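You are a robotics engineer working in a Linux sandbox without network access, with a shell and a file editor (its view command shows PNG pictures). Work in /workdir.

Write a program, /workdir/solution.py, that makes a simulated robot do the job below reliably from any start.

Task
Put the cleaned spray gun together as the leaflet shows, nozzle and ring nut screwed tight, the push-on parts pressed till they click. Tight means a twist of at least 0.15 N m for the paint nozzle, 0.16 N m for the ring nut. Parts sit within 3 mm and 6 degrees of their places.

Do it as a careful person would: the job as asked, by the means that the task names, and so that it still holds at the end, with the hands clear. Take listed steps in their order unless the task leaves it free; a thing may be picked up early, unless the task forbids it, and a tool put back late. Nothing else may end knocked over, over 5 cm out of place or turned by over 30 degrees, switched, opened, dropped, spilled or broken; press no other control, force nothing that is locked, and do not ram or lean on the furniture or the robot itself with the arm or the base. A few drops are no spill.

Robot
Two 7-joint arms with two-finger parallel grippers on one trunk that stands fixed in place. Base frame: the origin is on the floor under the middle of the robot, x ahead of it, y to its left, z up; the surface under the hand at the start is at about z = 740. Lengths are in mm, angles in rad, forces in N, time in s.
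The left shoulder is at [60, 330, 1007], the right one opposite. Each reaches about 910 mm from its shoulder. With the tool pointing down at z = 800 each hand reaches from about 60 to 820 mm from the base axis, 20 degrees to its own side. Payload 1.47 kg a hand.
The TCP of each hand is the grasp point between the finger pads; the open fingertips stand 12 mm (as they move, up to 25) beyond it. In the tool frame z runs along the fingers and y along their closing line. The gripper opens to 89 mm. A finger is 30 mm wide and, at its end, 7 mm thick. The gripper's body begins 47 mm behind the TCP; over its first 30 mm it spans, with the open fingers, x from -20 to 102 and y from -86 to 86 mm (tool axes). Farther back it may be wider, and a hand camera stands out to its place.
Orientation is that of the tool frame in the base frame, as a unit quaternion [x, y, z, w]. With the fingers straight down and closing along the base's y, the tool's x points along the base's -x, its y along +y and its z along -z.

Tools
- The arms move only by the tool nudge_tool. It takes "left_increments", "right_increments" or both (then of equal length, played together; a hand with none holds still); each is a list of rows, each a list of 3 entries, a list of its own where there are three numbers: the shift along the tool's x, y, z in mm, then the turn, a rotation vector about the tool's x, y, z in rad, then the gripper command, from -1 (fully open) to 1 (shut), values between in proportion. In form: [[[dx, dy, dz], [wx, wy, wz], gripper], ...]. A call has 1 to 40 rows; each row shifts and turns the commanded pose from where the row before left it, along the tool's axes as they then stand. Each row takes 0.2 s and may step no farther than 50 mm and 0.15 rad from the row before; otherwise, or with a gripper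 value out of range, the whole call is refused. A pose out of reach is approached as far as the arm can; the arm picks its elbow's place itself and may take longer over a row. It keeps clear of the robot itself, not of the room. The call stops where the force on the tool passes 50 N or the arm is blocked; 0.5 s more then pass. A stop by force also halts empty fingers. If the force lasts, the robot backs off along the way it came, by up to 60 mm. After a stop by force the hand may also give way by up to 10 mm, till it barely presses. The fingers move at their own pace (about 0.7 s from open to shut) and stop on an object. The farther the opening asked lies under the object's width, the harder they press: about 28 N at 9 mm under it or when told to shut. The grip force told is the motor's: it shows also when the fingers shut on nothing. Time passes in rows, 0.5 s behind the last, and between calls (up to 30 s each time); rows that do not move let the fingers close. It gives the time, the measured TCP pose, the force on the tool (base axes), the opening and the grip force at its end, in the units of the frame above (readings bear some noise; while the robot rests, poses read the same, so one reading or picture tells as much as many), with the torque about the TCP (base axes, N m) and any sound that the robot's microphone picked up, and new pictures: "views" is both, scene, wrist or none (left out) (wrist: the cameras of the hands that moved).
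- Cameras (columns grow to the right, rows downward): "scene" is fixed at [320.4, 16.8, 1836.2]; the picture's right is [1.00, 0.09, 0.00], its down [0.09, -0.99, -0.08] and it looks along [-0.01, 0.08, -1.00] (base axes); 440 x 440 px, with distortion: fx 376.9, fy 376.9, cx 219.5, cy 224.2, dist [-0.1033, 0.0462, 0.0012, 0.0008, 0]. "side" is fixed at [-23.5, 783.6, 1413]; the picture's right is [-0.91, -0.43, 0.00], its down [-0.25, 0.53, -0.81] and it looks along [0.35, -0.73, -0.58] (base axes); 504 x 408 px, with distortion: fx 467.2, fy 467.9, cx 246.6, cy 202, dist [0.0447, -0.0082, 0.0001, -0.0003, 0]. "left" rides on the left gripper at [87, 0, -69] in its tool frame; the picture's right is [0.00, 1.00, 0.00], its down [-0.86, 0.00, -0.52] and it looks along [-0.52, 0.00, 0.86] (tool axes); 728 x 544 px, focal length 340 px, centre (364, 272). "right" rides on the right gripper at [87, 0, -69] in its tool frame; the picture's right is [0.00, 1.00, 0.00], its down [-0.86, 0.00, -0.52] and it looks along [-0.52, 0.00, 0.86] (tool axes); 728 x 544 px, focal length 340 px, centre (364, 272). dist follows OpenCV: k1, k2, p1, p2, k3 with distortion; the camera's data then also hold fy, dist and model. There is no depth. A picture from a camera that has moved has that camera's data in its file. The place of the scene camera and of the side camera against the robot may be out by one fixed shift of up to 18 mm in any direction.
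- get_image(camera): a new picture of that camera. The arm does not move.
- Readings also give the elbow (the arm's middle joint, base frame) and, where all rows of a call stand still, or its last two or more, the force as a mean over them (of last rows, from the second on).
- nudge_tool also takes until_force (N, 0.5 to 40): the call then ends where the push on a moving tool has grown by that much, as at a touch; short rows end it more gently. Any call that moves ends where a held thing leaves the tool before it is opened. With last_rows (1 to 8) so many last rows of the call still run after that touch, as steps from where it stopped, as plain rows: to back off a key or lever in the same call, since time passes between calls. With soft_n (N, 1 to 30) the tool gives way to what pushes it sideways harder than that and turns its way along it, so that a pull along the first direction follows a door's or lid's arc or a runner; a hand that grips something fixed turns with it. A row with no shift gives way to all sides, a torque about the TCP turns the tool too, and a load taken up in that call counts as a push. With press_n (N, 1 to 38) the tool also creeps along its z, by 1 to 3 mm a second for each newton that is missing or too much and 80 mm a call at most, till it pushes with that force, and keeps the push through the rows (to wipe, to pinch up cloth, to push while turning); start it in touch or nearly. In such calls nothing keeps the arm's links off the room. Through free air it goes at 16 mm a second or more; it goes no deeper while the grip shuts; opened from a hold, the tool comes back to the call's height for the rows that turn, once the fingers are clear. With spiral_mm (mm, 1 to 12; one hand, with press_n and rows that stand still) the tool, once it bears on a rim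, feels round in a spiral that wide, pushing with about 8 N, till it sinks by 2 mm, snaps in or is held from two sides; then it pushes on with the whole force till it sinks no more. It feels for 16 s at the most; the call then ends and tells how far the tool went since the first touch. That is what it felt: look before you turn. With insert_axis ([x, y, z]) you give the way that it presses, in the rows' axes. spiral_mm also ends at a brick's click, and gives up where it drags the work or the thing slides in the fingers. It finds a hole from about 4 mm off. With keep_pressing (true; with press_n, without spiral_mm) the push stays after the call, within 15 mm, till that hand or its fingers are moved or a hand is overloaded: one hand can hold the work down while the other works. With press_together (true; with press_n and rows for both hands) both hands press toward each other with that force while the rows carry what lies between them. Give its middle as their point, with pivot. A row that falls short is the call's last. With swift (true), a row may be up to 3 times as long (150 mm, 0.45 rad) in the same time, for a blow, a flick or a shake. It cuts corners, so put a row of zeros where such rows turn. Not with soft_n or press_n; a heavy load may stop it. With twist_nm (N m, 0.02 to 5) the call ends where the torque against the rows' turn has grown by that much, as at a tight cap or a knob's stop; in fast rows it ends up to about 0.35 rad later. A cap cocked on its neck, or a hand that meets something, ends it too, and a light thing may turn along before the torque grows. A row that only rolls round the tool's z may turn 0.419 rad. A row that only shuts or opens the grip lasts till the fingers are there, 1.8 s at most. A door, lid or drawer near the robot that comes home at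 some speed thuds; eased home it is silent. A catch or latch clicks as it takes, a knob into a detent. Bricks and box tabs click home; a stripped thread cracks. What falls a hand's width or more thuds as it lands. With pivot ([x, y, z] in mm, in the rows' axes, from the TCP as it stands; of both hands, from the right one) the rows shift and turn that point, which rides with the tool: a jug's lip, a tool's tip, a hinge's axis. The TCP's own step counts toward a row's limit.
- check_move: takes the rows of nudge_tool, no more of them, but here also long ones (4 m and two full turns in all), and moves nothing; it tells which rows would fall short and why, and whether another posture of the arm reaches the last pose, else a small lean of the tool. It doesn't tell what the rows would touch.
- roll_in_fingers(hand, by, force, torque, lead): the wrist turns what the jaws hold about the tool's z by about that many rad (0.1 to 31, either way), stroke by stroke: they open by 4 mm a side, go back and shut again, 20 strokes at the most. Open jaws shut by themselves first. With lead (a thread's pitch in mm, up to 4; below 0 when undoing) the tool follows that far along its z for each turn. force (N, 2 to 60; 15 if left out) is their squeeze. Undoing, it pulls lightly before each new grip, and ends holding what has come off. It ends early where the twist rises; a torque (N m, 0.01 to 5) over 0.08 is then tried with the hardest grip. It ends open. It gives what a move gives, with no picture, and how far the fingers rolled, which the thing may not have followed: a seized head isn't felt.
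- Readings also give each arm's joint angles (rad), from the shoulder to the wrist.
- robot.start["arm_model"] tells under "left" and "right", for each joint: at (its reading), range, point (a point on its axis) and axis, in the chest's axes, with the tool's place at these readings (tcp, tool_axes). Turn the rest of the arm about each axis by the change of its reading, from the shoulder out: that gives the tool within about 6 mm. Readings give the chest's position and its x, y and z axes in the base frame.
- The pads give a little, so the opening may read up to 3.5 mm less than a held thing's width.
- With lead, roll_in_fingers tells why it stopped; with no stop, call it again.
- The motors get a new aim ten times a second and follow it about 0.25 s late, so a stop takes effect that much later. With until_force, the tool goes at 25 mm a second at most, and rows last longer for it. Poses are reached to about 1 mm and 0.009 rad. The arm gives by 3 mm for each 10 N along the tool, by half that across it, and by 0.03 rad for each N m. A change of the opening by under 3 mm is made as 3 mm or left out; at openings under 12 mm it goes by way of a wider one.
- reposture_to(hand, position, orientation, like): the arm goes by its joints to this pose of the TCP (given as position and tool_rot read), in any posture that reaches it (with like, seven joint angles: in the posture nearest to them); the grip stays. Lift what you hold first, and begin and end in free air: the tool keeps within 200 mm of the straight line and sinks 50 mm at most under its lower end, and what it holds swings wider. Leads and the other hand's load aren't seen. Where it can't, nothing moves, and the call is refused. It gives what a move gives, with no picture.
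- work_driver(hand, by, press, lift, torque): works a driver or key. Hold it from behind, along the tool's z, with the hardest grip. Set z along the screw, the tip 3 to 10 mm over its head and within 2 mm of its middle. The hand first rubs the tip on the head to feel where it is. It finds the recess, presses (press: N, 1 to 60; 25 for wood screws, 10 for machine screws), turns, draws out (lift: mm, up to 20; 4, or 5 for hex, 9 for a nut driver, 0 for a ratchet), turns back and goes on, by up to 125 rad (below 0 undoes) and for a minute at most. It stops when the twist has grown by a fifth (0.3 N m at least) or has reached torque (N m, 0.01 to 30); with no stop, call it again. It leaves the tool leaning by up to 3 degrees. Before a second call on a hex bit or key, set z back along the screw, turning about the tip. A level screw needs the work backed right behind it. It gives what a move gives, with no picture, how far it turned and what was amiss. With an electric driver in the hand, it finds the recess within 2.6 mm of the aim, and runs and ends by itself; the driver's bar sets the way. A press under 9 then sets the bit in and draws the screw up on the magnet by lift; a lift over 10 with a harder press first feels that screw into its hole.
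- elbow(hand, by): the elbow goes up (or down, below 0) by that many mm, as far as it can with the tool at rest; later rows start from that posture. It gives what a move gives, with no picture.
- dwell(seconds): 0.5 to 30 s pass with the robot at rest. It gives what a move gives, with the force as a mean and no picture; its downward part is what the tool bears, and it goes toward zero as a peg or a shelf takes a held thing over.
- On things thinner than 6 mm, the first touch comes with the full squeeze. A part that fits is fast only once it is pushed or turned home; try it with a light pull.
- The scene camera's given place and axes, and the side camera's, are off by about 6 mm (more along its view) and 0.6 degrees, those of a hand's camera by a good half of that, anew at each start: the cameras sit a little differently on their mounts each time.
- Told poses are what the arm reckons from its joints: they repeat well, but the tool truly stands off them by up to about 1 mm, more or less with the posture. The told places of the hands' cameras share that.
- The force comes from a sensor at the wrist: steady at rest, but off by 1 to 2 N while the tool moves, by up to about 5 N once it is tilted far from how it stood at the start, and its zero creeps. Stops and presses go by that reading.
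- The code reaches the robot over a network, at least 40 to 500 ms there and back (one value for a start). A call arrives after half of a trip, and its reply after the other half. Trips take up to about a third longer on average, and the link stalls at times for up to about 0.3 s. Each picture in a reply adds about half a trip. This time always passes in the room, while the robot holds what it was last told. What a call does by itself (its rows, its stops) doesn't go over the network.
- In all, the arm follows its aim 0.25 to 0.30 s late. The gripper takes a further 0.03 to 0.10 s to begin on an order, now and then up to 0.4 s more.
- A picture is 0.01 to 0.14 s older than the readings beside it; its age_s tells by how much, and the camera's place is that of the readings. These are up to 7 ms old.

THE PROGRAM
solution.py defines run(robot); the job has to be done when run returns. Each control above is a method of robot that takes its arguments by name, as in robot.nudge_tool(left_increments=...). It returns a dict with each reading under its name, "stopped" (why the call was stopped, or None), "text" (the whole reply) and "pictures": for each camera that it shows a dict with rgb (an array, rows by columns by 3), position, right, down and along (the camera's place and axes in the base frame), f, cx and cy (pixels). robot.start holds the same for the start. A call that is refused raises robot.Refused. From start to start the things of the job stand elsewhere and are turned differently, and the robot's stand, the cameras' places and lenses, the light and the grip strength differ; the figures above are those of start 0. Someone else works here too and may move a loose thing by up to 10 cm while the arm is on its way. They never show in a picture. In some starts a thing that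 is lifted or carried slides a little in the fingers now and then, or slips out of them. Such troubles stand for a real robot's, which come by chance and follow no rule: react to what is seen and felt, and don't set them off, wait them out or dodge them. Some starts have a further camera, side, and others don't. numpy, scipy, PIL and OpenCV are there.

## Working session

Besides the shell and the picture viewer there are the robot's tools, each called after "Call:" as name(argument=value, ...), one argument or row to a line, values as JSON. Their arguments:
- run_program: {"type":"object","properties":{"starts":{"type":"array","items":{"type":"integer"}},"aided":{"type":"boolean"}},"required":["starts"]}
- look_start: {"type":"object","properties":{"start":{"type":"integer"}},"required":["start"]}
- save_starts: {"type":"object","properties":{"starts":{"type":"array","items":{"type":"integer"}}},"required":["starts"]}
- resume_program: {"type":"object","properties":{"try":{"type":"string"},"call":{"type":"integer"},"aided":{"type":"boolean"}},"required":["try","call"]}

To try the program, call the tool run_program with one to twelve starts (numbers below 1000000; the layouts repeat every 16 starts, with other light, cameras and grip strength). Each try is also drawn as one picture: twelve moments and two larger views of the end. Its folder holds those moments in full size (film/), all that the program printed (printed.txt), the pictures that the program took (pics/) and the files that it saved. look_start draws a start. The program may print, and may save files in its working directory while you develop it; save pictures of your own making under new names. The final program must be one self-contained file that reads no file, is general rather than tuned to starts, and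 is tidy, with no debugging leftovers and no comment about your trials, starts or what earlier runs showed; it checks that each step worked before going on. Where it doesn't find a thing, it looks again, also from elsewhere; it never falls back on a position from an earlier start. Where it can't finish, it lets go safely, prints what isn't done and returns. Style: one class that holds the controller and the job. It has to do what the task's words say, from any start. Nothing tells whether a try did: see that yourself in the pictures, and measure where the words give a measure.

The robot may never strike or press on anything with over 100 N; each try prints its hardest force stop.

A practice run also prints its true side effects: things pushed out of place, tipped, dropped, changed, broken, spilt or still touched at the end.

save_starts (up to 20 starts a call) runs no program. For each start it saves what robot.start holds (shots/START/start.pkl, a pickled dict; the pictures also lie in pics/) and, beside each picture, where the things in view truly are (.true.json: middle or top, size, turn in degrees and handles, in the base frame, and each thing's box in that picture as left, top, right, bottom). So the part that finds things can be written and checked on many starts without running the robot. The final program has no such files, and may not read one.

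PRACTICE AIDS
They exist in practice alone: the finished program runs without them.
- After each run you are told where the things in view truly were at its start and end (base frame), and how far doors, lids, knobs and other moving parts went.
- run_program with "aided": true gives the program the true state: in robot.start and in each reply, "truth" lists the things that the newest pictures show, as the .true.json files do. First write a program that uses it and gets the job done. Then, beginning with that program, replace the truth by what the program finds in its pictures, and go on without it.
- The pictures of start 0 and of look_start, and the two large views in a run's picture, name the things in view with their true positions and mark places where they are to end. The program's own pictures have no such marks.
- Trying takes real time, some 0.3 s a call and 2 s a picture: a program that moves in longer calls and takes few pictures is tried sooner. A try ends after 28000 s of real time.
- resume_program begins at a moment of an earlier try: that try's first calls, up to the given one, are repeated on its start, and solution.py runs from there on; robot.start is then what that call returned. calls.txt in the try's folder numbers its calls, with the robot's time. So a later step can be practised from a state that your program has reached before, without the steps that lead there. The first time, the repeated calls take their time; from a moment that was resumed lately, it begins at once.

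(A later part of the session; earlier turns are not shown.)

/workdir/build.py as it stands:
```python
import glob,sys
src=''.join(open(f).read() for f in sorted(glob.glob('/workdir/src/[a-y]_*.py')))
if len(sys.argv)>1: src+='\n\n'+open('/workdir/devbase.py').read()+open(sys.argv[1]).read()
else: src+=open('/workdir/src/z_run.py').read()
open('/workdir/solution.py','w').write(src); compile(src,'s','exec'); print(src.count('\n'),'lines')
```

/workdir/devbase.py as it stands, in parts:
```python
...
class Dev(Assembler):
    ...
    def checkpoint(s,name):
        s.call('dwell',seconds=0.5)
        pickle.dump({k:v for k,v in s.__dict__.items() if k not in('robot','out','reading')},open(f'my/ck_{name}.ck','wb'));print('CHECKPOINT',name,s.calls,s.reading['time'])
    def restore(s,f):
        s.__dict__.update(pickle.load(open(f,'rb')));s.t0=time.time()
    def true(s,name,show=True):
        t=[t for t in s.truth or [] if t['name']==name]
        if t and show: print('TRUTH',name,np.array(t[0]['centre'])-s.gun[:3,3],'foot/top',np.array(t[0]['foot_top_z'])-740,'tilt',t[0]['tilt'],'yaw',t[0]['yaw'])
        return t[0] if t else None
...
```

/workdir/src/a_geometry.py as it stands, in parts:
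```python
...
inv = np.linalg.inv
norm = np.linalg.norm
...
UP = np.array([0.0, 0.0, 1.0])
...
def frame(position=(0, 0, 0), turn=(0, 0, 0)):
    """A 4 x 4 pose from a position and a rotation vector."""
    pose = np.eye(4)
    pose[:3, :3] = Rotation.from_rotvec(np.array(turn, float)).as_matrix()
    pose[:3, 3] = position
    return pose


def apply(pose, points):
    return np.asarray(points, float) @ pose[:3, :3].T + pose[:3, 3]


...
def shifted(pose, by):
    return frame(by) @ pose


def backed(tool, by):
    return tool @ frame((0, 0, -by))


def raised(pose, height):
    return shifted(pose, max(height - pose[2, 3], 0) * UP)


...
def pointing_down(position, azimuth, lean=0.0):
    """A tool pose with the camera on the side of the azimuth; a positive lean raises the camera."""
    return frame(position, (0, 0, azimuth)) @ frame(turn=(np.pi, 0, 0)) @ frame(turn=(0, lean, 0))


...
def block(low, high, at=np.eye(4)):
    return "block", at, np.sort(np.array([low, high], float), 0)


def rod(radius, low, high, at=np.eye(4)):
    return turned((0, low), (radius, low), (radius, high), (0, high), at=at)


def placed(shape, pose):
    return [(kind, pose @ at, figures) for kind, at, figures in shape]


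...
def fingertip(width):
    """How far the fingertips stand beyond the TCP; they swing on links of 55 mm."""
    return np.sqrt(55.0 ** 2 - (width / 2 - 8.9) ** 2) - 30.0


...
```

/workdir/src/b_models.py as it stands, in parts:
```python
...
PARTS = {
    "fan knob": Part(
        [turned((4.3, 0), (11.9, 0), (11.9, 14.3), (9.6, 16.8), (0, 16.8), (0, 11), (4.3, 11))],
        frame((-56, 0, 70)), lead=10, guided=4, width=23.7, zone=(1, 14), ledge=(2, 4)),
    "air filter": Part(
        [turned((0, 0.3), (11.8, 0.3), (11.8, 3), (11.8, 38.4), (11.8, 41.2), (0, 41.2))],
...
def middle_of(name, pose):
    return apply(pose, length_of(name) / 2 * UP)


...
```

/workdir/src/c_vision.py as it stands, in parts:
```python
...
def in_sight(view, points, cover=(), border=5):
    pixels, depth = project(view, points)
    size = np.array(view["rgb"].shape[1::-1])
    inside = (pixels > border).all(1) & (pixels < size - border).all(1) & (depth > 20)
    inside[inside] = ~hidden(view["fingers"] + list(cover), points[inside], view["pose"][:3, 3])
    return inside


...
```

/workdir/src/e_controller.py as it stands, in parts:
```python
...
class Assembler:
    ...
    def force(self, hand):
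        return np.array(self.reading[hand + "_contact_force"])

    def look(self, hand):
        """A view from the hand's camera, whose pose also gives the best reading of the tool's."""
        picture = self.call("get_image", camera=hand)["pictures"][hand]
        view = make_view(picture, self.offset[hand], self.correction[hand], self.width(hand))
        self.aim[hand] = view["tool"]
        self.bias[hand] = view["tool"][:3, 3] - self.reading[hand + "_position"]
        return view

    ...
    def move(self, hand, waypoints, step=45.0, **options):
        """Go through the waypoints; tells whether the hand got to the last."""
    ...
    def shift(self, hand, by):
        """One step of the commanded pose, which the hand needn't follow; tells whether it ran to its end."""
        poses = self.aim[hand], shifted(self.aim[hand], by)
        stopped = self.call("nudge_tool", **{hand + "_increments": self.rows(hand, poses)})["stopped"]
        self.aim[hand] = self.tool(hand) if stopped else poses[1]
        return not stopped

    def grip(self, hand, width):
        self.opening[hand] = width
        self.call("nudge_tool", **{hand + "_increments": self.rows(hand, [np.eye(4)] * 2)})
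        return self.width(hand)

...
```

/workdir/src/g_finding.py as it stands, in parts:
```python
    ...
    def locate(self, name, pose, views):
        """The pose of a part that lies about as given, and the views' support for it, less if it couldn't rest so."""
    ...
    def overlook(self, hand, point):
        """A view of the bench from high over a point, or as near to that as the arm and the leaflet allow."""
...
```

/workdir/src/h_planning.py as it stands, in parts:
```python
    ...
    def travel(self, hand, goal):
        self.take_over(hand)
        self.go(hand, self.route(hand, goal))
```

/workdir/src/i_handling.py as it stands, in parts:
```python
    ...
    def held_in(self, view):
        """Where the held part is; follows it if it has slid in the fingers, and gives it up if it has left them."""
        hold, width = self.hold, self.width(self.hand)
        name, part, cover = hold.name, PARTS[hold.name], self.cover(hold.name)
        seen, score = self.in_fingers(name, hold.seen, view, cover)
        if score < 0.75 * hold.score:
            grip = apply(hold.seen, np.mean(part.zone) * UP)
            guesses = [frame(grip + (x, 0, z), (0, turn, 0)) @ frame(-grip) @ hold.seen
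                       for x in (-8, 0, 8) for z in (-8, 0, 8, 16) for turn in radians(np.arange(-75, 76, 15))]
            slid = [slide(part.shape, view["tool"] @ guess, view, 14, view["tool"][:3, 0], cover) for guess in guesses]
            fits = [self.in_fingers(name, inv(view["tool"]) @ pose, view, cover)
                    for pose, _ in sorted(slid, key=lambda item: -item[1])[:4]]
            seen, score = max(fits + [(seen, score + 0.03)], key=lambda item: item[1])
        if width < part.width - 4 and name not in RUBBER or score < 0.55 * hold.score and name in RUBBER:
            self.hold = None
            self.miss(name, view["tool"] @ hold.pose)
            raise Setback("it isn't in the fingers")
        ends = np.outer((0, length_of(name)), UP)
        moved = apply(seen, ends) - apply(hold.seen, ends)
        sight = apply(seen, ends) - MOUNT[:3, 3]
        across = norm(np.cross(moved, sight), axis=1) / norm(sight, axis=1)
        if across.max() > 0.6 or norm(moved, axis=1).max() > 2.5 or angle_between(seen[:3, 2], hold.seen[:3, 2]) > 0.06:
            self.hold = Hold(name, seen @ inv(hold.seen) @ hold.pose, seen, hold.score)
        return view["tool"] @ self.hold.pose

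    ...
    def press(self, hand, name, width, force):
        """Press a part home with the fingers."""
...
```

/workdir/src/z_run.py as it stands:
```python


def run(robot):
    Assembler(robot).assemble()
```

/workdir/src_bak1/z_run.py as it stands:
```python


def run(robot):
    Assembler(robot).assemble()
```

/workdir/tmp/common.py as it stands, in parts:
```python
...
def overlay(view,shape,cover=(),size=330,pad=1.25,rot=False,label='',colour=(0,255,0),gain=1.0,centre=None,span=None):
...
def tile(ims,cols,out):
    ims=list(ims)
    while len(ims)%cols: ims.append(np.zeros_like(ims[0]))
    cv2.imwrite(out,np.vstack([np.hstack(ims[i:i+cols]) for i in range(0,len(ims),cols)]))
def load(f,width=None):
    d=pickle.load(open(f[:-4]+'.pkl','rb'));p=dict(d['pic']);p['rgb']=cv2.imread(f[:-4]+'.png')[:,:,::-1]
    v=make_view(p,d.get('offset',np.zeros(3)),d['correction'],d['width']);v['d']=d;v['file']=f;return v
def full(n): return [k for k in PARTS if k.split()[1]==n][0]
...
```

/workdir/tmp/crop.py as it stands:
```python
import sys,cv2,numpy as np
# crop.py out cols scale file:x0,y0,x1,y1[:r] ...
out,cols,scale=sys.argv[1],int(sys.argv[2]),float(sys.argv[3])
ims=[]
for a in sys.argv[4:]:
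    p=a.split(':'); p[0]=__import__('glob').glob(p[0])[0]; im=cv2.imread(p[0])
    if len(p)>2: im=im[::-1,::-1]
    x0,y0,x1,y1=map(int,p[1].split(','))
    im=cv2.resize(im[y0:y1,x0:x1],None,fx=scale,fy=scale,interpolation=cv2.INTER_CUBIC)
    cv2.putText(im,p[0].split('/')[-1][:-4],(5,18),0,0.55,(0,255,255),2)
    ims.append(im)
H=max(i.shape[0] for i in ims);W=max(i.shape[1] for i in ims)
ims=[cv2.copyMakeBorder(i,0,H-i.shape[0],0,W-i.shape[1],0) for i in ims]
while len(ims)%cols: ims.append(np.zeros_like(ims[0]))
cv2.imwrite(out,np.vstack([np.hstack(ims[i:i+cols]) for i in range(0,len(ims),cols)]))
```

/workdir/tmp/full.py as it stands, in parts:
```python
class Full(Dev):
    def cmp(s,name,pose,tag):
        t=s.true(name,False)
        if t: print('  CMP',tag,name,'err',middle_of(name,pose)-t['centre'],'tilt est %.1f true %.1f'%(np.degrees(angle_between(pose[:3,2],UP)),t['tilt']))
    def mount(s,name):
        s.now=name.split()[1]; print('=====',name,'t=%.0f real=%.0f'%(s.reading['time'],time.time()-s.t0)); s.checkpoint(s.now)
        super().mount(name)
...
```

```bash
cd /workdir && cat > tmp/g1.py <<'E'
exec(open('/workdir/tmp/full.py').read())
def ft(j,h): return j.force(h),np.array(j.reading[h+'_ft_torque'])*1000
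def run(robot):
    j=Full(robot)
    try:
        j.restore('/workdir/runs/023_start3/my/ck_gasket.ck');j.reading=dict(robot.start)
        n='cup gasket';h='right';j.now='gasket';P=PARTS[n]
        pose=j.loose[n];c=middle_of(n,pose)
        tool=pointing_down(c+(22+fingertip(4.2))*UP,0)
        views=[j.overlook(h,c)];j.grip(h,20)
        j.travel(h,backed(tool,40));views.append(j.look(h))
        pose=j.locate(n,pose,views)[0];c=middle_of(n,pose);j.cmp(n,pose,'loc');j.loose[n]=pose
        tool=pointing_down(c+(22+fingertip(4.2))*UP,0)
        j.move(h,[backed(tool,20)]);j.look(h);j.move(h,[tool],4,until_force=3)
        j.grip(h,0);v=j.look(h);held=inv(v['tool'])@pose;j.true(n);print(middle_of(n,held),held[:3,2])
        del j.loose[n]
        j.move(h,[shifted(j.aim[h],45*UP)]);v=j.look(h);j.cmp(n,v['tool']@held,'lifted')
        seat=j.gun@P.seat;ax=seat[:3,2]
        goal=pointing_down(middle_of(n,seat)+16*ax,0);goal=shifted(goal,-goal[:3,:3]@middle_of(n,held))
        j.move(h,[raised(j.aim[h],goal[2,3]+20),shifted(goal,20*UP+20*ax),goal]);v=j.look(h);j.cmp(n,v['tool']@held,'there')
        j.move(h,[goal]);j.checkpoint('gw');j.held=held
        for i in range(14):
            j.shift(h,-1.0*ax);print(i,(inv(seat)@j.tool(h)@held)[:3,3],middle_of(n,inv(seat)@j.tool(h)@held),*ft(j,h))
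            if abs(j.force(h)[1])>5:break
        v=j.look(h);j.true(n)
        j.grip(h,12);print(*ft(j,h));j.look(h);j.true(n)
        j.move(h,[shifted(j.aim[h],30*UP)],10);j.look(h);j.true(n)
        j.fitted[n]=seat@frame((0,0,8));j.press(h,n,46,5);j.look(h);j.true(n)
    except Exception: traceback.print_exc(file=sys.stdout)
E
python3 build.py tmp/g1.py
```

```text
1708 lines
```

Call:
resume_program(
  try="023_start3",
  call=583,
  aided=true,
)

```text
start 3: the program ran to its end; ended at 1117 s after 44 calls; force stops 0; side effects: none; picture: runs/024_start3/film.png
truly, at the start (base frame, mm): valve spring middle [473.0, 211.0, 764.0], turned 81.0 degrees; valve stem middle [476.0, 99.0, 772.0], turned 140.0 degrees; nozzle seal middle [325.0, 240.0, 757.0], turned -90.0 degrees; air baffle middle [362.0, 13.0, 746.0], turned -118.0 degrees; air cap middle [646.0, 278.0, 761.0], turned 146.0 degrees; air filter middle [561.0, 201.0, 767.0], turned 96.0 degrees; paint nozzle middle [514.0, 323.0, 754.0], turned 43.0 degrees; ring nut middle [420.0, 153.0, 760.0], turned -85.0 degrees; filter cover middle [331.0, 357.0, 750.0], turned 12.0 degrees; fan knob middle [534.0, -13.0, 748.0], turned 62.0 degrees; cup gasket middle [523.0, -317.0, 775.0], turned -180.0 degrees; suction tube middle [414.0, -310.0, 763.0], turned 0.0 degrees; tube strainer middle [331.0, -314.0, 764.0], turned 180.0 degrees; flow cup middle [510.0, 460.0, 781.0], turned -90.0 degrees; paint sieve middle [410.0, 460.0, 762.0], turned -90.0 degrees; bubble level middle [330.0, 460.0, 759.0], turned -90.0 degrees
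truly, at the end (base frame, mm): valve spring middle [475.0, -39.0, 863.0], turned 72.0 degrees; valve stem middle [554.0, -41.0, 747.0], turned 109.0 degrees; nozzle seal middle [432.0, 54.0, 753.0], turned 37.0 degrees; air baffle middle [475.0, -40.0, 871.0], turned -179.0 degrees; air cap middle [475.0, -39.0, 898.0], turned 90.0 degrees; air filter middle [475.0, 21.0, 811.0], turned 66.0 degrees; paint nozzle middle [475.0, -40.0, 890.0], turned 33.0 degrees; ring nut middle [475.0, -40.0, 872.0], turned -95.0 degrees; filter cover middle [475.0, 20.0, 827.0], turned -49.0 degrees; fan knob middle [419.0, -40.0, 819.0], turned -162.0 degrees; cup gasket middle [532.0, -186.0, 752.0], turned 37.0 degrees; suction tube middle [414.0, -310.0, 763.0], turned 0.0 degrees; tube strainer middle [331.0, -314.0, 764.0], turned 180.0 degrees; leaflet middle [747.0, -39.0, 873.0], turned -84.0 degrees; paint sieve middle [410.0, 460.0, 762.0], turned -90.0 degrees; bubble level middle [330.0, 460.0, 759.0], turned -90.0 degrees
```

```bash
cd /workdir && ./lg 024 150 | grep -v '^move .* True'; python3 tmp/crop.py tmp/o.png 4 1.0 $(for f in runs/024*/my/*.png; do echo $f:204,130,524,470; done)
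```

```text
grip right 88.8 88.8 0.1 [-0.9 -1.8 -1.1]
look right my/209_overlook_gasket
grip right 20 19.5 0.1 [-0.6 -1.7 -0.9]
look right my/210_run_gasket
  CMP loc cup gasket err [-1.71 -0.77  0.88] tilt est 90.1 true 90.0
look right my/211_run_gasket
grip right 0 5.2 27.2 [-0.8 -0.6 -0.4]
look right my/212_run_gasket
TRUTH cup gasket [  49.63 -277.88   34.12] foot/top [ 3. 66.] tilt 91 yaw 170.0
[ 0.06 -0.21 46.23] [-0.02  1.   -0.  ]
look right my/213_run_gasket
  CMP lifted cup gasket err [-1.59 -0.26  1.39] tilt est 90.1 true 91.0
look right my/214_run_gasket
  CMP there cup gasket err [-1.68  0.02  1.26] tilt est 89.5 true 90.0
CHECKPOINT gw 602 1089.6
0 [-0.14 -0.83 15.16] [-0.19 -0.82 17.46] [-0.5 -0.5 -0.5] [  70. -100.  -10.]
1 [-0.14 -0.73 14.26] [-0.18 -0.72 16.56] [-0.6 -0.7 -0.2] [ 100. -110.  -10.]
2 [-0.04 -0.73 13.85] [-0.08 -0.72 16.15] [-0.6 -1.8  0. ] [  60. -110.    0.]
3 [-0.04 -0.73 13.85] [-0.08 -0.72 16.15] [-0.8 -3.5  0.4] [  80. -130.   10.]
4 [-0.04 -0.74 13.94] [-0.08 -0.72 16.24] [-1.  -4.9  0.5] [  30. -120.   20.]
5 [-0.12 -0.74 13.94] [-0.17 -0.72 16.24] [-3.3 -7.3  1.9] [ 60. -60.  50.]
look right my/215_run_gasket
TRUTH cup gasket [  1.63 -87.88  98.12] foot/top [ 67. 130.] tilt 90 yaw 176.0
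grip right 12 11.5 0.0 [-0.9 -3.4  1.3]
[-0.9 -3.4  1.3] [ 100. -110.    0.]
look right my/216_run_gasket
TRUTH cup gasket [  60.63 -146.88   13.12] foot/top [ 3. 24.] tilt 11 yaw 36.0
look right my/217_run_gasket
TRUTH cup gasket [  58.63 -145.88   11.12] foot/top [-3. 27.] tilt 18 yaw 37.0
grip right 46 46.0 0.2 [-0.6 -0.8 -0.5]
look right my/218_press_gasket
grip right 66.9 66.8 0.1 [-0.4 -0.6 -0.3]
look right my/219_run_gasket
TRUTH cup gasket [  58.63 -145.88   11.12] foot/top [-3. 27.] tilt 18 yaw 37.0
```

View /workdir/tmp/o.png

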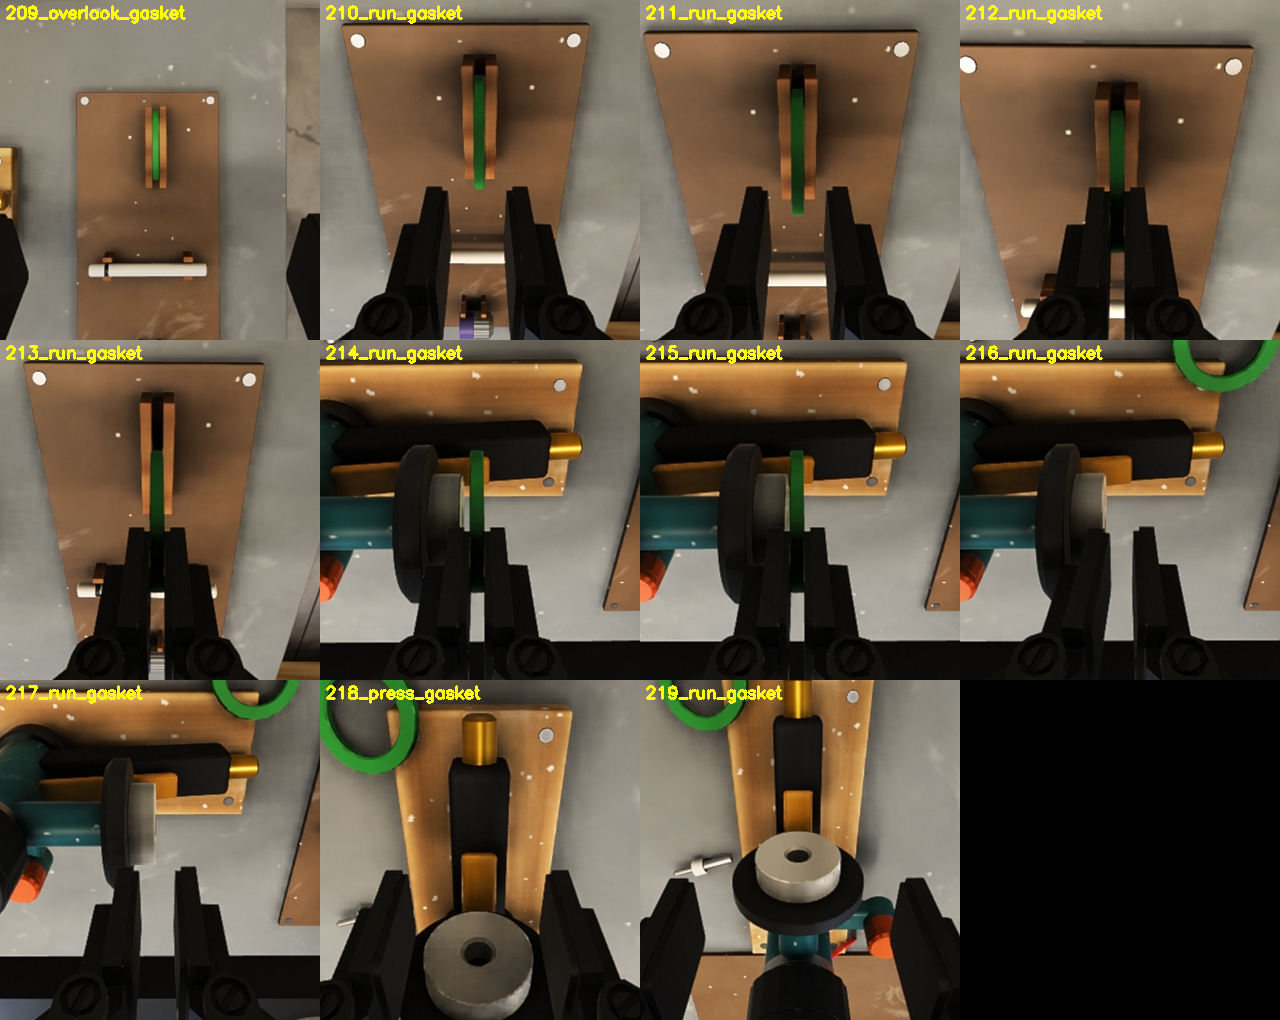

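```bash
cd /workdir && sed -i 's/(22+fingertip/(25.5+fingertip/g; s/for i in range(14)/for i in range(16)/' tmp/g1.py && python3 build.py tmp/g1.py
```

```text
1708 lines
```

Call:
resume_program(
  try="023_start3",
  call=583,
  aided=true,
)

```text
start 3: the program ran to its end; ended at 1121 s after 48 calls; force stops 0; side effects: none; picture: runs/025_start3/film.png
truly, at the start (base frame, mm): valve spring middle [473.0, 211.0, 764.0], turned 81.0 degrees; valve stem middle [476.0, 99.0, 772.0], turned 140.0 degrees; nozzle seal middle [325.0, 240.0, 757.0], turned -90.0 degrees; air baffle middle [362.0, 13.0, 746.0], turned -118.0 degrees; air cap middle [646.0, 278.0, 761.0], turned 146.0 degrees; air filter middle [561.0, 201.0, 767.0], turned 96.0 degrees; paint nozzle middle [514.0, 323.0, 754.0], turned 43.0 degrees; ring nut middle [420.0, 153.0, 760.0], turned -85.0 degrees; filter cover middle [331.0, 357.0, 750.0], turned 12.0 degrees; fan knob middle [534.0, -13.0, 748.0], turned 62.0 degrees; cup gasket middle [523.0, -317.0, 775.0], turned -180.0 degrees; suction tube middle [414.0, -310.0, 763.0], turned 0.0 degrees; tube strainer middle [331.0, -314.0, 764.0], turned 180.0 degrees; flow cup middle [510.0, 460.0, 781.0], turned -90.0 degrees; paint sieve middle [410.0, 460.0, 762.0], turned -90.0 degrees; bubble level middle [330.0, 460.0, 759.0], turned -90.0 degrees
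truly, at the end (base frame, mm): valve stem middle [554.0, -41.0, 747.0], turned 109.0 degrees; nozzle seal middle [432.0, 54.0, 753.0], turned 37.0 degrees; air cap middle [475.0, -39.0, 898.0], turned 90.0 degrees; paint nozzle middle [475.0, -40.0, 890.0], turned 33.0 degrees; ring nut middle [475.0, -40.0, 872.0], turned -95.0 degrees; filter cover middle [475.0, 20.0, 827.0], turned -49.0 degrees; fan knob middle [419.0, -40.0, 819.0], turned -162.0 degrees; cup gasket middle [475.0, -116.0, 840.0], turned -180.0 degrees; suction tube middle [414.0, -310.0, 763.0], turned 0.0 degrees; tube strainer middle [331.0, -314.0, 764.0], turned 180.0 degrees; leaflet middle [747.0, -39.0, 873.0], turned -84.0 degrees; paint sieve middle [410.0, 460.0, 762.0], turned -90.0 degrees; bubble level middle [330.0, 460.0, 759.0], turned -90.0 degrees; flow cup middle [510.0, 460.0, 781.0], turned -90.0 degrees; stopwatch middle [330.0, 605.0, 749.0], turned -102.0 degrees; catch beaker middle [330.0, 700.0, 770.0], turned -90.0 degrees
```

```bash
cd /workdir && ./lg 025 150 | grep -v '^move .* True'; python3 tmp/crop.py tmp/o.png 3 1.6 $(for f in runs/025*/my/21[4-9]*.png; do echo $f:234,200,494,430; done)
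```

```text
grip right 88.8 88.8 0.0 [-0.7 -1.7 -0.8]
look right my/209_overlook_gasket
grip right 20 19.5 0.0 [-0.6 -1.8 -0.7]
look right my/210_run_gasket
  CMP loc cup gasket err [-1.68 -0.89  0.87] tilt est 89.7 true 90.0
look right my/211_run_gasket
grip right 0 4.8 27.0 [-0.6 -1.  -0.4]
look right my/212_run_gasket
TRUTH cup gasket [  49.63 -276.88   34.12] foot/top [ 3. 66.] tilt 91 yaw 173.0
[-0.95 -0.06 49.65] [-0.02  1.   -0.  ]
look right my/213_run_gasket
  CMP lifted cup gasket err [-1.9  -0.08  1.02] tilt est 89.7 true 91.0
look right my/214_run_gasket
  CMP there cup gasket err [-1.4  -0.16  0.58] tilt est 90.1 true 91.0
CHECKPOINT gw 602 1089.5
0 [-0.33  0.89 14.9 ] [-0.38  0.91 17.2 ] [-0.9 -0.7 -0.5] [  90. -160.  -10.]
1 [-0.34  0.69 14.31] [-0.38  0.71 16.6 ] [-1.  -0.7 -0.6] [  90. -170.    0.]
2 [-0.43  0.89 13.11] [-0.48  0.91 15.4 ] [-0.6 -0.7 -0.6] [ 100. -110.  -10.]
3 [ 0.78  0.69 12.01] [ 0.72  0.71 14.31] [-0.7 -0.8 -0.4] [ 120. -130.  -10.]
4 [ 0.47  0.59 11.01] [ 0.42  0.61 13.31] [-0.6 -0.7 -0.3] [ 100. -110.  -10.]
5 [0.48 0.39 9.81] [ 0.43  0.41 12.11] [-0.6 -0.7 -0.3] [  90. -120.  -10.]
6 [0.38 0.69 8.9 ] [ 0.33  0.71 11.2 ] [-0.5 -0.8  0. ] [ 110. -100.    0.]
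7 [0.28 0.29 8.  ] [ 0.23  0.31 10.3 ] [-0.5 -0.8 -0.2] [110. -90. -10.]
8 [0.19 0.59 6.9 ] [0.13 0.61 9.2 ] [-0.8 -1.4  0.1] [ 130. -120.    0.]
9 [0.19 0.59 6.9 ] [0.13 0.61 9.2 ] [-0.7 -3.2  0.2] [  70. -110.   10.]
10 [0.19 0.59 6.9 ] [0.13 0.61 9.2 ] [-1.  -5.   0.8] [  10. -110.   20.]
11 [0.09 0.58 6.9 ] [0.03 0.61 9.2 ] [-1.1 -6.9  1.1] [ 20. -70.  40.]
look right my/215_run_gasket
TRUTH cup gasket [  1.63 -80.88  99.12] foot/top [ 69. 132.] tilt 90 yaw 178.0
grip right 12 12.0 0.2 [-0.1 -2.6  0.2]
[-0.1 -2.6  0.2] [  50. -100.   20.]
look right my/216_run_gasket
TRUTH cup gasket [  1.63 -81.88  98.12] foot/top [ 67. 131.] tilt 90 yaw 179.0
look right my/217_run_gasket
TRUTH cup gasket [  1.63 -81.88  98.12] foot/top [ 67. 131.] tilt 90 yaw 179.0
grip right 46 46.0 0.0 [-0.4 -0.8 -0.4]
look right my/218_press_gasket
   >> nudge_tool STOP16
move right False [ 473.58 -129.72  857.04] [-0.02 -3.92 -0.2 ] [-1.  -1.7 -0.7] {'until_force': 2.5} STOP16 [0.122, 0.126, 0.323, 2.239, -0.052, 0.78,
grip right 66.9 66.8 0.1 [-0.7 -0.8 -0.5]
look right my/219_run_gasket
TRUTH cup gasket [  1.63 -75.88  99.12] foot/top [ 70. 129.] tilt 90 yaw -180.0
```

View /workdir/tmp/o.png

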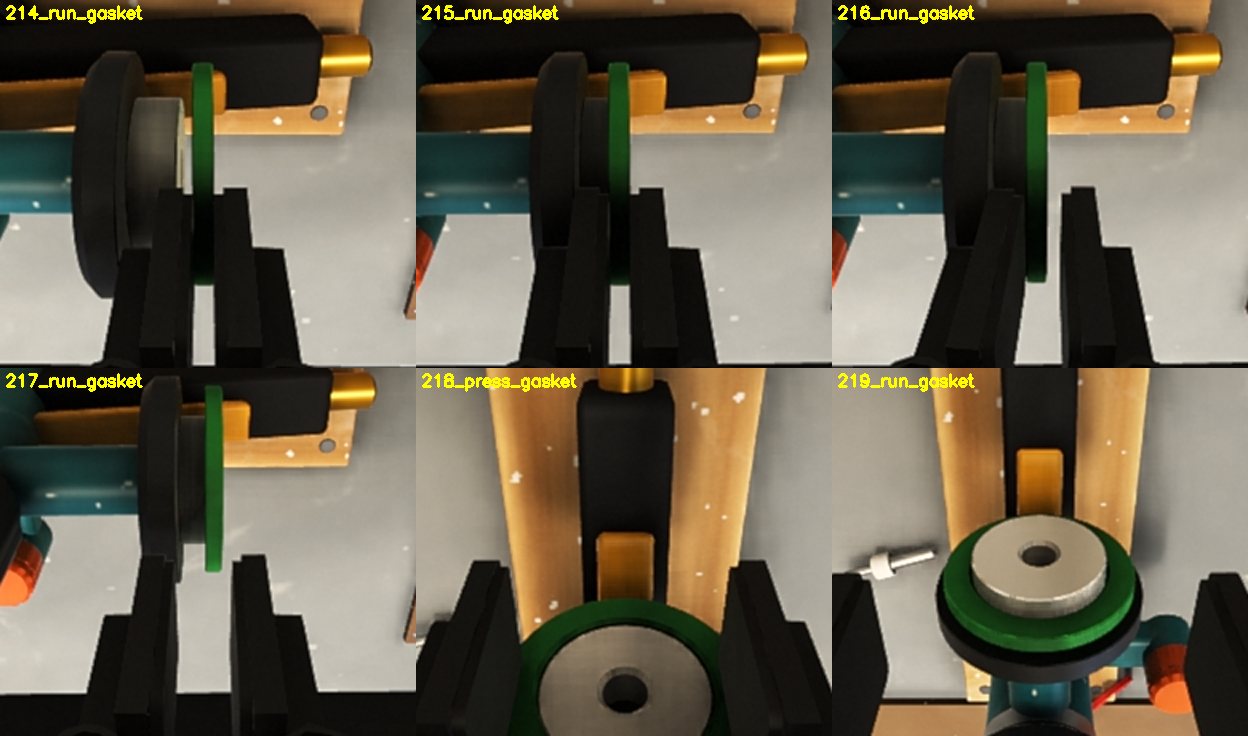

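```bash
cd /workdir && ls tmp/*.png | tr '\n' ' '; ls runs/002_start0/my runs/003_start0/my 2>/dev/null | grep -v pkl | tr '\n' ' '; tail -3 runs/025_start3/calls.txt; cat > tmp/g2.py <<'E'
exec(open('/workdir/tmp/full.py').read())
def run(robot):
    j=Full(robot)
    try:
        j.restore('/workdir/runs/023_start3/my/ck_gasket.ck');j.reading=dict(robot.start)
        n='cup gasket';h='right';j.now='gasket';P=PARTS[n];j.hand=h;j.parked={'left'};j.look(h);del j.loose[n]
        j.fitted[n]=j.gun@P.seat;j.clicked=False
        old=j.shift
        def sh(h,by):
            r=old(h,by);print('   push',j.tool(h)[:3,3]-j.gun[:3,3],j.force(h));return r
        j.shift=sh
        j.press(h,n,46,32);j.look(h);j.true(n)
    except Exception: traceback.print_exc(file=sys.stdout)
E
python3 build.py tmp/g2.py
```

```text
tmp/a.png tmp/b.png tmp/o.png tmp/scene0.png tmp/scene1.png tmp/scene2.png tmp/scene3.png runs/003_start0/my: baffle0.png cap0.png cover0.png filter0.png g0.png g1.png g2.png g3.png g4.png g5.png g6.png g7.png g8.png gasket0.png gasket1.png knob0.png nozzle0.png nut0.png seal0.png spring0.png stem0.png strainer0.png strainer1.png tube0.png tube1.png 629 1119.3 s nudge_tool
630 1120.6 s nudge_tool
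631 1120.8 s get_image
1692 lines
```

Call:
resume_program(
  try="025_start3",
  call=631,
  aided=true,
)

```text
start 3: the program ran to its end; ended at 1140 s after 18 calls; force stops 0; side effects: none; picture: runs/026_start3/film.png
truly, at the start (base frame, mm): valve spring middle [473.0, 211.0, 764.0], turned 81.0 degrees; valve stem middle [476.0, 99.0, 772.0], turned 140.0 degrees; nozzle seal middle [325.0, 240.0, 757.0], turned -90.0 degrees; air baffle middle [362.0, 13.0, 746.0], turned -118.0 degrees; air cap middle [646.0, 278.0, 761.0], turned 146.0 degrees; air filter middle [561.0, 201.0, 767.0], turned 96.0 degrees; paint nozzle middle [514.0, 323.0, 754.0], turned 43.0 degrees; ring nut middle [420.0, 153.0, 760.0], turned -85.0 degrees; filter cover middle [331.0, 357.0, 750.0], turned 12.0 degrees; fan knob middle [534.0, -13.0, 748.0], turned 62.0 degrees; cup gasket middle [523.0, -317.0, 775.0], turned -180.0 degrees; suction tube middle [414.0, -310.0, 763.0], turned 0.0 degrees; tube strainer middle [331.0, -314.0, 764.0], turned 180.0 degrees; flow cup middle [510.0, 460.0, 781.0], turned -90.0 degrees; paint sieve middle [410.0, 460.0, 762.0], turned -90.0 degrees; bubble level middle [330.0, 460.0, 759.0], turned -90.0 degrees
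truly, at the end (base frame, mm): valve stem middle [554.0, -41.0, 747.0], turned 109.0 degrees; nozzle seal middle [432.0, 54.0, 753.0], turned 37.0 degrees; air cap middle [475.0, -39.0, 898.0], turned 90.0 degrees; paint nozzle middle [475.0, -40.0, 890.0], turned 33.0 degrees; ring nut middle [475.0, -40.0, 872.0], turned -95.0 degrees; filter cover middle [475.0, 20.0, 827.0], turned -49.0 degrees; fan knob middle [419.0, -40.0, 819.0], turned -162.0 degrees; cup gasket middle [475.0, -114.0, 840.0], turned 180.0 degrees; suction tube middle [414.0, -310.0, 763.0], turned 0.0 degrees; tube strainer middle [331.0, -314.0, 764.0], turned 180.0 degrees; leaflet middle [747.0, -39.0, 873.0], turned -84.0 degrees; paint sieve middle [410.0, 460.0, 762.0], turned -90.0 degrees; bubble level middle [330.0, 460.0, 759.0], turned -90.0 degrees; flow cup middle [510.0, 460.0, 781.0], turned -90.0 degrees; stopwatch middle [330.0, 605.0, 749.0], turned -102.0 degrees; catch beaker middle [330.0, 700.0, 770.0], turned -90.0 degrees
```

```bash
cd /workdir && ./lg 026 150 | grep -v '^move .* True'; ls runs/002_start0 runs/002_start0/pics; python3 tmp/crop.py tmp/o.png 1 2.6 runs/023_start3/my/001*.png:150,0,650,260
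```

```text
look right my/209_run_gasket
grip right 46 46.0 0.1 [-0.8 -0.8 -0.7]
look right my/210_press_gasket
   >> nudge_tool STOP15
move right False [ 473.58 -129.72  857.04] [ 0.62 -3.12 -0.35] [-0.2 -1.8 -0.4] {'until_force': 2.5} STOP15 [0.129, 0.131, 0.316, 2.232, -0.052, 0.789
   push [  0.82 -92.72 115.81] [-0.5 -3.3  0. ]
   push [  0.82 -92.62 115.81] [-0.5 -5.   0.1]
   push [  1.02 -92.52 115.81] [-0.8 -8.2  0.7]
   push [  1.02 -92.42 115.81] [-1.5 -9.6  1.4]
   push [  1.12 -92.42 115.81] [ -1.8 -11.2   1.9]
   push [  1.12 -92.32 115.81] [ -1.8 -12.7   2.1]
   push [  1.02 -92.32 115.71] [ -2.  -15.6   2.9]
   >> nudge_tool heard: snap
   push [  0.82 -91.62 116.41] [ -3.  -17.1   4.4]
grip right 66.9 66.8 0.1 [-0.5 -0.4 -0.5]
look right my/211_run_gasket
TRUTH cup gasket [  1.63 -73.88  99.12] foot/top [ 71. 129.] tilt 90 yaw 180.0
runs/002_start0:
calls.txt
film
film.png
pics
printed.txt
solution.py

runs/002_start0/pics:
000_left.json
000_left.png
000_right.json
000_right.png
000_scene.json
000_scene.png
000_side.json
000_side.png
003_right.json
003_right.png
006_right.json
006_right.png
008_right.json
008_right.png
010_right.json
010_right.png
013_right.json
013_right.png
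015_right.json
015_right.png
017_right.json
017_right.png
020_right.json
020_right.png
022_right.json
022_right.png
024_right.json
024_right.png
028_right.json
028_right.png
```

```bash
cd /workdir && python3 - <<'E'
import cv2,glob,numpy as np
fs=sorted(glob.glob('runs/002_start0/pics/0[0-9][1-9]_right.png')+glob.glob('runs/002_start0/pics/0[12]0_right.png'))
ims=[cv2.resize(cv2.imread(f),None,fx=.4,fy=.4,interpolation=cv2.INTER_AREA) for f in fs]
for i,f in zip(ims,fs): cv2.putText(i,f[-13:-4],(5,15),0,.5,(0,255,255))
while len(ims)%4: ims.append(ims[0]*0)
cv2.imwrite('tmp/o.png',np.vstack([np.hstack(ims[i:i+4]) for i in range(0,len(ims),4)]))
E
```

```text
(no output)
```

View /workdir/tmp/o.png

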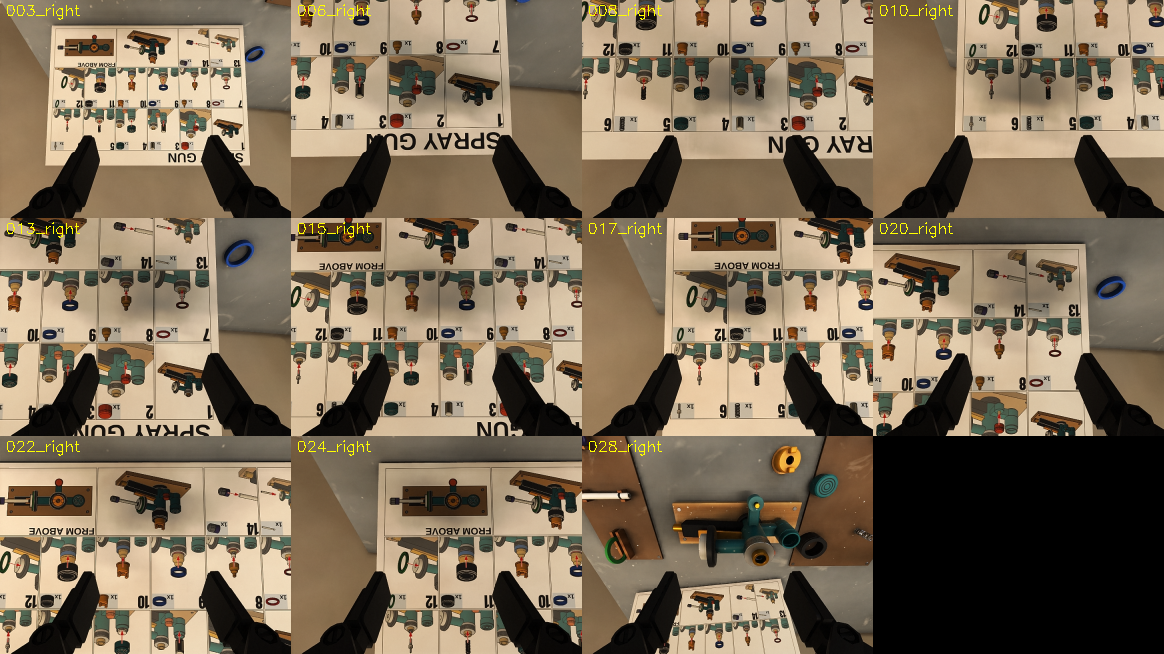

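```bash
cd /workdir && cat > tmp/t25.py <<'E'
exec(open('/workdir/tmp/common.py').read())
ims=[]
for f in sorted(glob.glob('runs/023_start3/my/*.png')):
    v=load(f);g=v['d']['gun']
    if g is None or int(f.split('/')[-1][:3])<103: continue
    p=apply(g,(-150,280,15));d=norm(v['pose'][:3,3]-p)
    if in_sight(v,p[None],border=40)[0]: ims.append((d,f))
out=[]
for d,f in sorted(ims)[:4]:
    v=load(f);g=v['d']['gun'];sh=placed([rod(13.5,6,15,frame((-150,280,0)))],g)
    out+=[overlay(v,sh,size=320,pad=1.6,label=f[-22:],gain=1.6),overlay(v,sh,size=320,pad=1.6,gain=1.6,cover=[block((-9e3,)*3,(9e3,)*3)])]
tile(out,4,'tmp/o.png')
E
python3 tmp/t25.py
```

```text
(no output)
```

View /workdir/tmp/o.png

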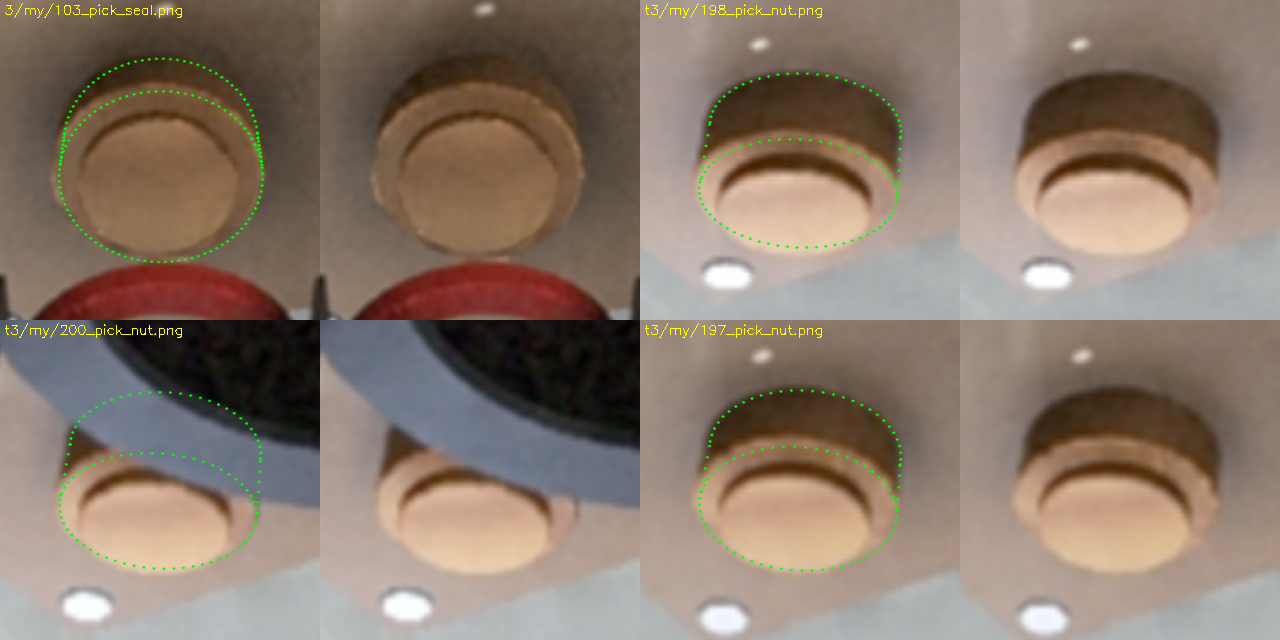

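```bash
cd /workdir && python3 - <<'E'
def sub(f,a,b,n=1):
    s=open(f).read(); assert s.count(a)>=1,(f,a); open(f,'w').write(s.replace(a,b,n))
sub('src/i_handling.py','        if score < 0.75 * hold.score:','        if score < 0.0:')
E
cat > tmp/g3.py <<'E'
exec(open('/workdir/tmp/full.py').read())
def run(robot):
    j=Full(robot)
    try:
        j.restore('/workdir/runs/023_start3/my/ck_cover.ck');j.reading=dict(robot.start);j.verbose=False
        old=j.shift
        def sh(h,by):
            r=old(h,by);print('   push',j.tool(h)[:3,3]-j.gun[:3,3],j.force(h));return r
        def test(n):
            j.shift=sh;j.clicked=False;g=PARTS[n].guided;PARTS[n]=PARTS[n]._replace(guided=3)
            print('PRESS',n);j.press(j.hand,n,0,32);j.look(j.hand);j.true(n);del j.shift;PARTS[n]=PARTS[n]._replace(guided=g)
        test('air filter')
        j.mount('filter cover');j.mount('valve spring');test('valve spring');j.mount('valve stem');test('valve stem')
        j.now='seal';j.checkpoint('seal')
    except Exception: traceback.print_exc(file=sys.stdout)
E
python3 build.py tmp/g3.py
```

```text
1694 lines
```

Call:
resume_program(
  try="023_start3",
  call=153,
  aided=true,
)

```text
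start 3: the program ran to its end; ended at 474 s after 181 calls; force stops 0; side effects: none; picture: runs/027_start3/film.png
truly, at the start (base frame, mm): valve spring middle [473.0, 211.0, 764.0], turned 81.0 degrees; valve stem middle [476.0, 99.0, 772.0], turned 140.0 degrees; nozzle seal middle [325.0, 240.0, 757.0], turned -90.0 degrees; air baffle middle [362.0, 13.0, 746.0], turned -118.0 degrees; air cap middle [646.0, 278.0, 761.0], turned 146.0 degrees; air filter middle [561.0, 201.0, 767.0], turned 96.0 degrees; paint nozzle middle [514.0, 323.0, 754.0], turned 43.0 degrees; ring nut middle [420.0, 153.0, 760.0], turned -85.0 degrees; filter cover middle [331.0, 357.0, 750.0], turned 12.0 degrees; fan knob middle [534.0, -13.0, 748.0], turned 62.0 degrees; cup gasket middle [523.0, -317.0, 775.0], turned -180.0 degrees; suction tube middle [414.0, -310.0, 763.0], turned 0.0 degrees; tube strainer middle [331.0, -314.0, 764.0], turned 180.0 degrees; flow cup middle [510.0, 460.0, 781.0], turned -90.0 degrees; paint sieve middle [410.0, 460.0, 762.0], turned -90.0 degrees; bubble level middle [330.0, 460.0, 759.0], turned -90.0 degrees
truly, at the end (base frame, mm): valve spring middle [474.0, -40.0, 863.0], turned 48.0 degrees; valve stem middle [475.0, -40.0, 882.0], turned 155.0 degrees; nozzle seal middle [325.0, 240.0, 757.0], turned -90.0 degrees; air baffle middle [362.0, 13.0, 746.0], turned -118.0 degrees; air cap middle [646.0, 278.0, 761.0], turned 146.0 degrees; air filter middle [475.0, 20.0, 811.0], turned 66.0 degrees; paint nozzle middle [514.0, 323.0, 754.0], turned 43.0 degrees; ring nut middle [420.0, 153.0, 760.0], turned -85.0 degrees; filter cover middle [475.0, 20.0, 827.0], turned -48.0 degrees; fan knob middle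 [419.0, -40.0, 819.0], turned -162.0 degrees; cup gasket middle [523.0, -317.0, 775.0], turned -180.0 degrees; suction tube middle [414.0, -310.0, 763.0], turned 0.0 degrees; tube strainer middle [331.0, -314.0, 764.0], turned 180.0 degrees; leaflet middle [747.0, -39.0, 873.0], turned -84.0 degrees
```

```bash
cd /workdir && ./lg 027 130 | grep -v -e '^move .* True' -e watch | awk '/push/{if(n++%3)next} {print}'
```

```text
PRESS air filter
   >> nudge_tool STOP9
move left False [473.23  19.88 854.35] [ 0.26 -0.17  1.94] [-0.5 -0.7  0.2] {'until_force': 2.5} STOP9 [0.117, 0.344, 0.562, 1.993
   push [  0.22  59.73 115.32] [-0.8 -0.3  1.9]
   push [  0.52  59.33 115.12] [-3.8  2.  10.2]
   push [  0.42  59.03 114.72] [-5.   4.  16.8]
   push [  0.42  58.93 114.62] [-7.   4.4 22.2]
   push [  0.42  58.83 114.52] [-10.    7.2  30.1]
TRUTH air filter [ 1.63 60.12 70.12] foot/top [50. 92.] tilt 0 yaw 66.0
===== filter cover t=290 real=12
CHECKPOINT cover 178 291.1
  plan filter cover left direct True lean 0 az 0 held [ 0.    0.   27.07] [ 0. -0. -1.] 0.3s
  CMP located filter cover err [-2.1   0.06  1.31] tilt est 0.0 true 0.0
  CMP held w=38.0 s0=0.38 filter cover err [-1.84 -0.91  0.28] tilt est 0.3 true 0.0
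  CMP held w=38.0 s0=0.38 filter cover err [-2.17 -0.66  0.81] tilt est 0.3 true 0.0
  CMP held w=38.0 s0=0.38 filter cover err [-2.13  0.38  0.46] tilt est 0.1 true 0.0
  CMP held w=38.0 s0=0.38 filter cover err [-1.23  0.21  0.65] tilt est 0.4 true 0.0
   >> nudge_tool STOP21
move left False [473.13  20.14 840.63] [0.25 0.41 4.44] [-0.8 -0.6  0.3] {'until_force': 2.5} STOP21 [0.272, 0.335, 0.393, 2.011, 
  CMP held w=38.0 s0=0.38 filter cover err [-1.39  0.31  0.62] tilt est 0.2 true 0.0
  TRUE seat miss [1.77 0.12 0.77] tilt 0 yaw -48.0
  seat filter cover score 0.46 height 1.5 tilt 0.3 [0.44 0.34] yaw 0.0
   >> nudge_tool STOP10
move left False [473.23  19.88 859.85] [ 0.09 -0.01  3.09] [-0.7 -0.5  0.5] {'until_force': 2.5} STOP10 [0.325, 0.3, 0.337, 1.993,
   >> nudge_tool heard: snap
  TRUE seat miss [ 1.77  0.12 -0.23] tilt 0 yaw -48.0
  seat filter cover score 0.49 height 0.1 tilt 0.3 [-0.06  0.14] yaw 0.0
===== valve spring t=344 real=41
CHECKPOINT spring 223 345.5
  plan valve spring left direct True lean 0 az -15 held [ 0.    0.   48.94] [ 0. -0. -1.] 0.4s
  CMP located valve spring err [-2.   -0.53  0.67] tilt est 0.0 true 0.0
  CMP held w=12.8 s0=0.39 valve spring err [-1.56  0.26  1.06] tilt est 0.1 true 0.0
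  CMP held w=12.8 s0=0.39 valve spring err [-1.75 -0.81  1.35] tilt est 0.1 true 0.0
  CMP held w=12.8 s0=0.39 valve spring err [-1.91  0.08  0.72] tilt est 0.2 true 0.0
  SLID [0.07 0.01 0.08] 1.6 deg
  CMP held w=12.8 s0=0.39 valve spring err [-1.46 -0.83  1.32] tilt est 1.5 true 0.0
   >> nudge_tool STOP29
move left False [472.75 -39.45 899.65] [-0.08 -0.45  0.3 ] [-0.6 -0.6  0.2] {'until_force': 2.5} STOP29 [0.482, 0.339, 0.274, 1.82
  SLID [ 3.03 -0.01  2.59] 2.7 deg
  CMP held w=12.8 s0=0.39 valve spring err [ 0.57 -2.41 -1.52] tilt est 2.6 true 2.0
  TRUE seat miss [ 1.63  0.12 -0.68] tilt 0 yaw 49.0
  seat valve spring score 0.47 height 0.6 tilt 0.2 [ 0.09 -0.03] yaw -0.0
PRESS valve spring
   >> nudge_tool STOP9
move left False [473.37 -40.12 903.75] [ 0.39 -0.25  2.07] [-0.7 -0.6  0.2] {'until_force': 2.5} STOP9 [0.487, 0.356, 0.276, 1.775
   push [ -0.21  -0.35 164.95] [-0.3 -0.2  1.7]
   push [  0.59  -0.75 165.05] [-2.   1.5  8.3]
   push [  0.49  -0.75 164.95] [-2.7  2.  14. ]
   push [  0.49  -0.75 164.85] [-5.6  4.8 20.7]
   push [  0.49  -0.85 164.75] [-8.2  7.5 27. ]
   push [  0.39  -0.95 164.75] [-10.2   9.3  31.7]
TRUTH valve spring [  1.63   0.12 122.12] foot/top [105. 141.] tilt 0 yaw 49.0
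===== valve stem t=405 real=74
CHECKPOINT stem 276 406.1
  plan valve stem left direct True lean 0 az -60 held [ 0.    0.   48.94] [ 0. -0. -1.] 0.9s
  CMP located valve stem err [-1.57 -0.47  0.38] tilt est 0.0 true 0.0
  CMP held w=12.5 s0=0.24 valve stem err [-1.67  0.37 -0.72] tilt est 0.2 true 1.0
  CMP held w=12.5 s0=0.24 valve stem err [-1.9   0.8  -0.16] tilt est 0.2 true 1.0
  CMP held w=12.5 s0=0.24 valve stem err [-2.18  0.94 -0.11] tilt est 0.4 true 1.0
  CMP held w=12.5 s0=0.24 valve stem err [-2.24  0.07 -0.22] tilt est 0.4 true 0.0
  CMP held w=12.5 s0=0.24 valve stem err [-1.85  0.61 -0.24] tilt est 0.3 true 1.0
   >> nudge_tool STOP30
move left False [474.28 -40.47 906.01] [0.36 0.07 0.84] [-0.6 -0.2  0.5] {'until_force': 2.5} STOP30 [0.586, 0.353, 0.159, 1.765, 
  SLID [ 1.06 -0.06  0.13] 1.4 deg
  CMP held w=12.5 s0=0.24 valve stem err [-2.17 -0.36 -0.52] tilt est 1.4 true 1.0
  TRUE seat miss [ 2.63  0.12 -1.38] tilt 0 yaw 155.0
  seat valve stem score 0.53 height -0.4 tilt 0.2 [ 0.52 -0.51] yaw 0.0
PRESS valve stem
   push [  0.47  -0.56 191.36] [-0.5 -0.3  4.8]
   push [  1.07  -1.06 191.16] [-1.5  0.7 10.1]
   push [  1.77  -1.76 191.16] [-1.7  0.9 15.3]
   push [  3.47  -2.76 190.96] [-1.3  0.6 19.9]
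   push [  3.97  -3.66 190.56] [-2.7  1.7 24.1]
   push [  4.07  -4.06 190.36] [-4.5  2.5 29.7]
   push [  3.97  -4.16 190.56] [-5.5  4.9 35.4]
TRUTH valve stem [  1.63   0.12 141.12] foot/top [117. 168.] tilt 0 yaw 155.0
CHECKPOINT seal 334 473.5
```

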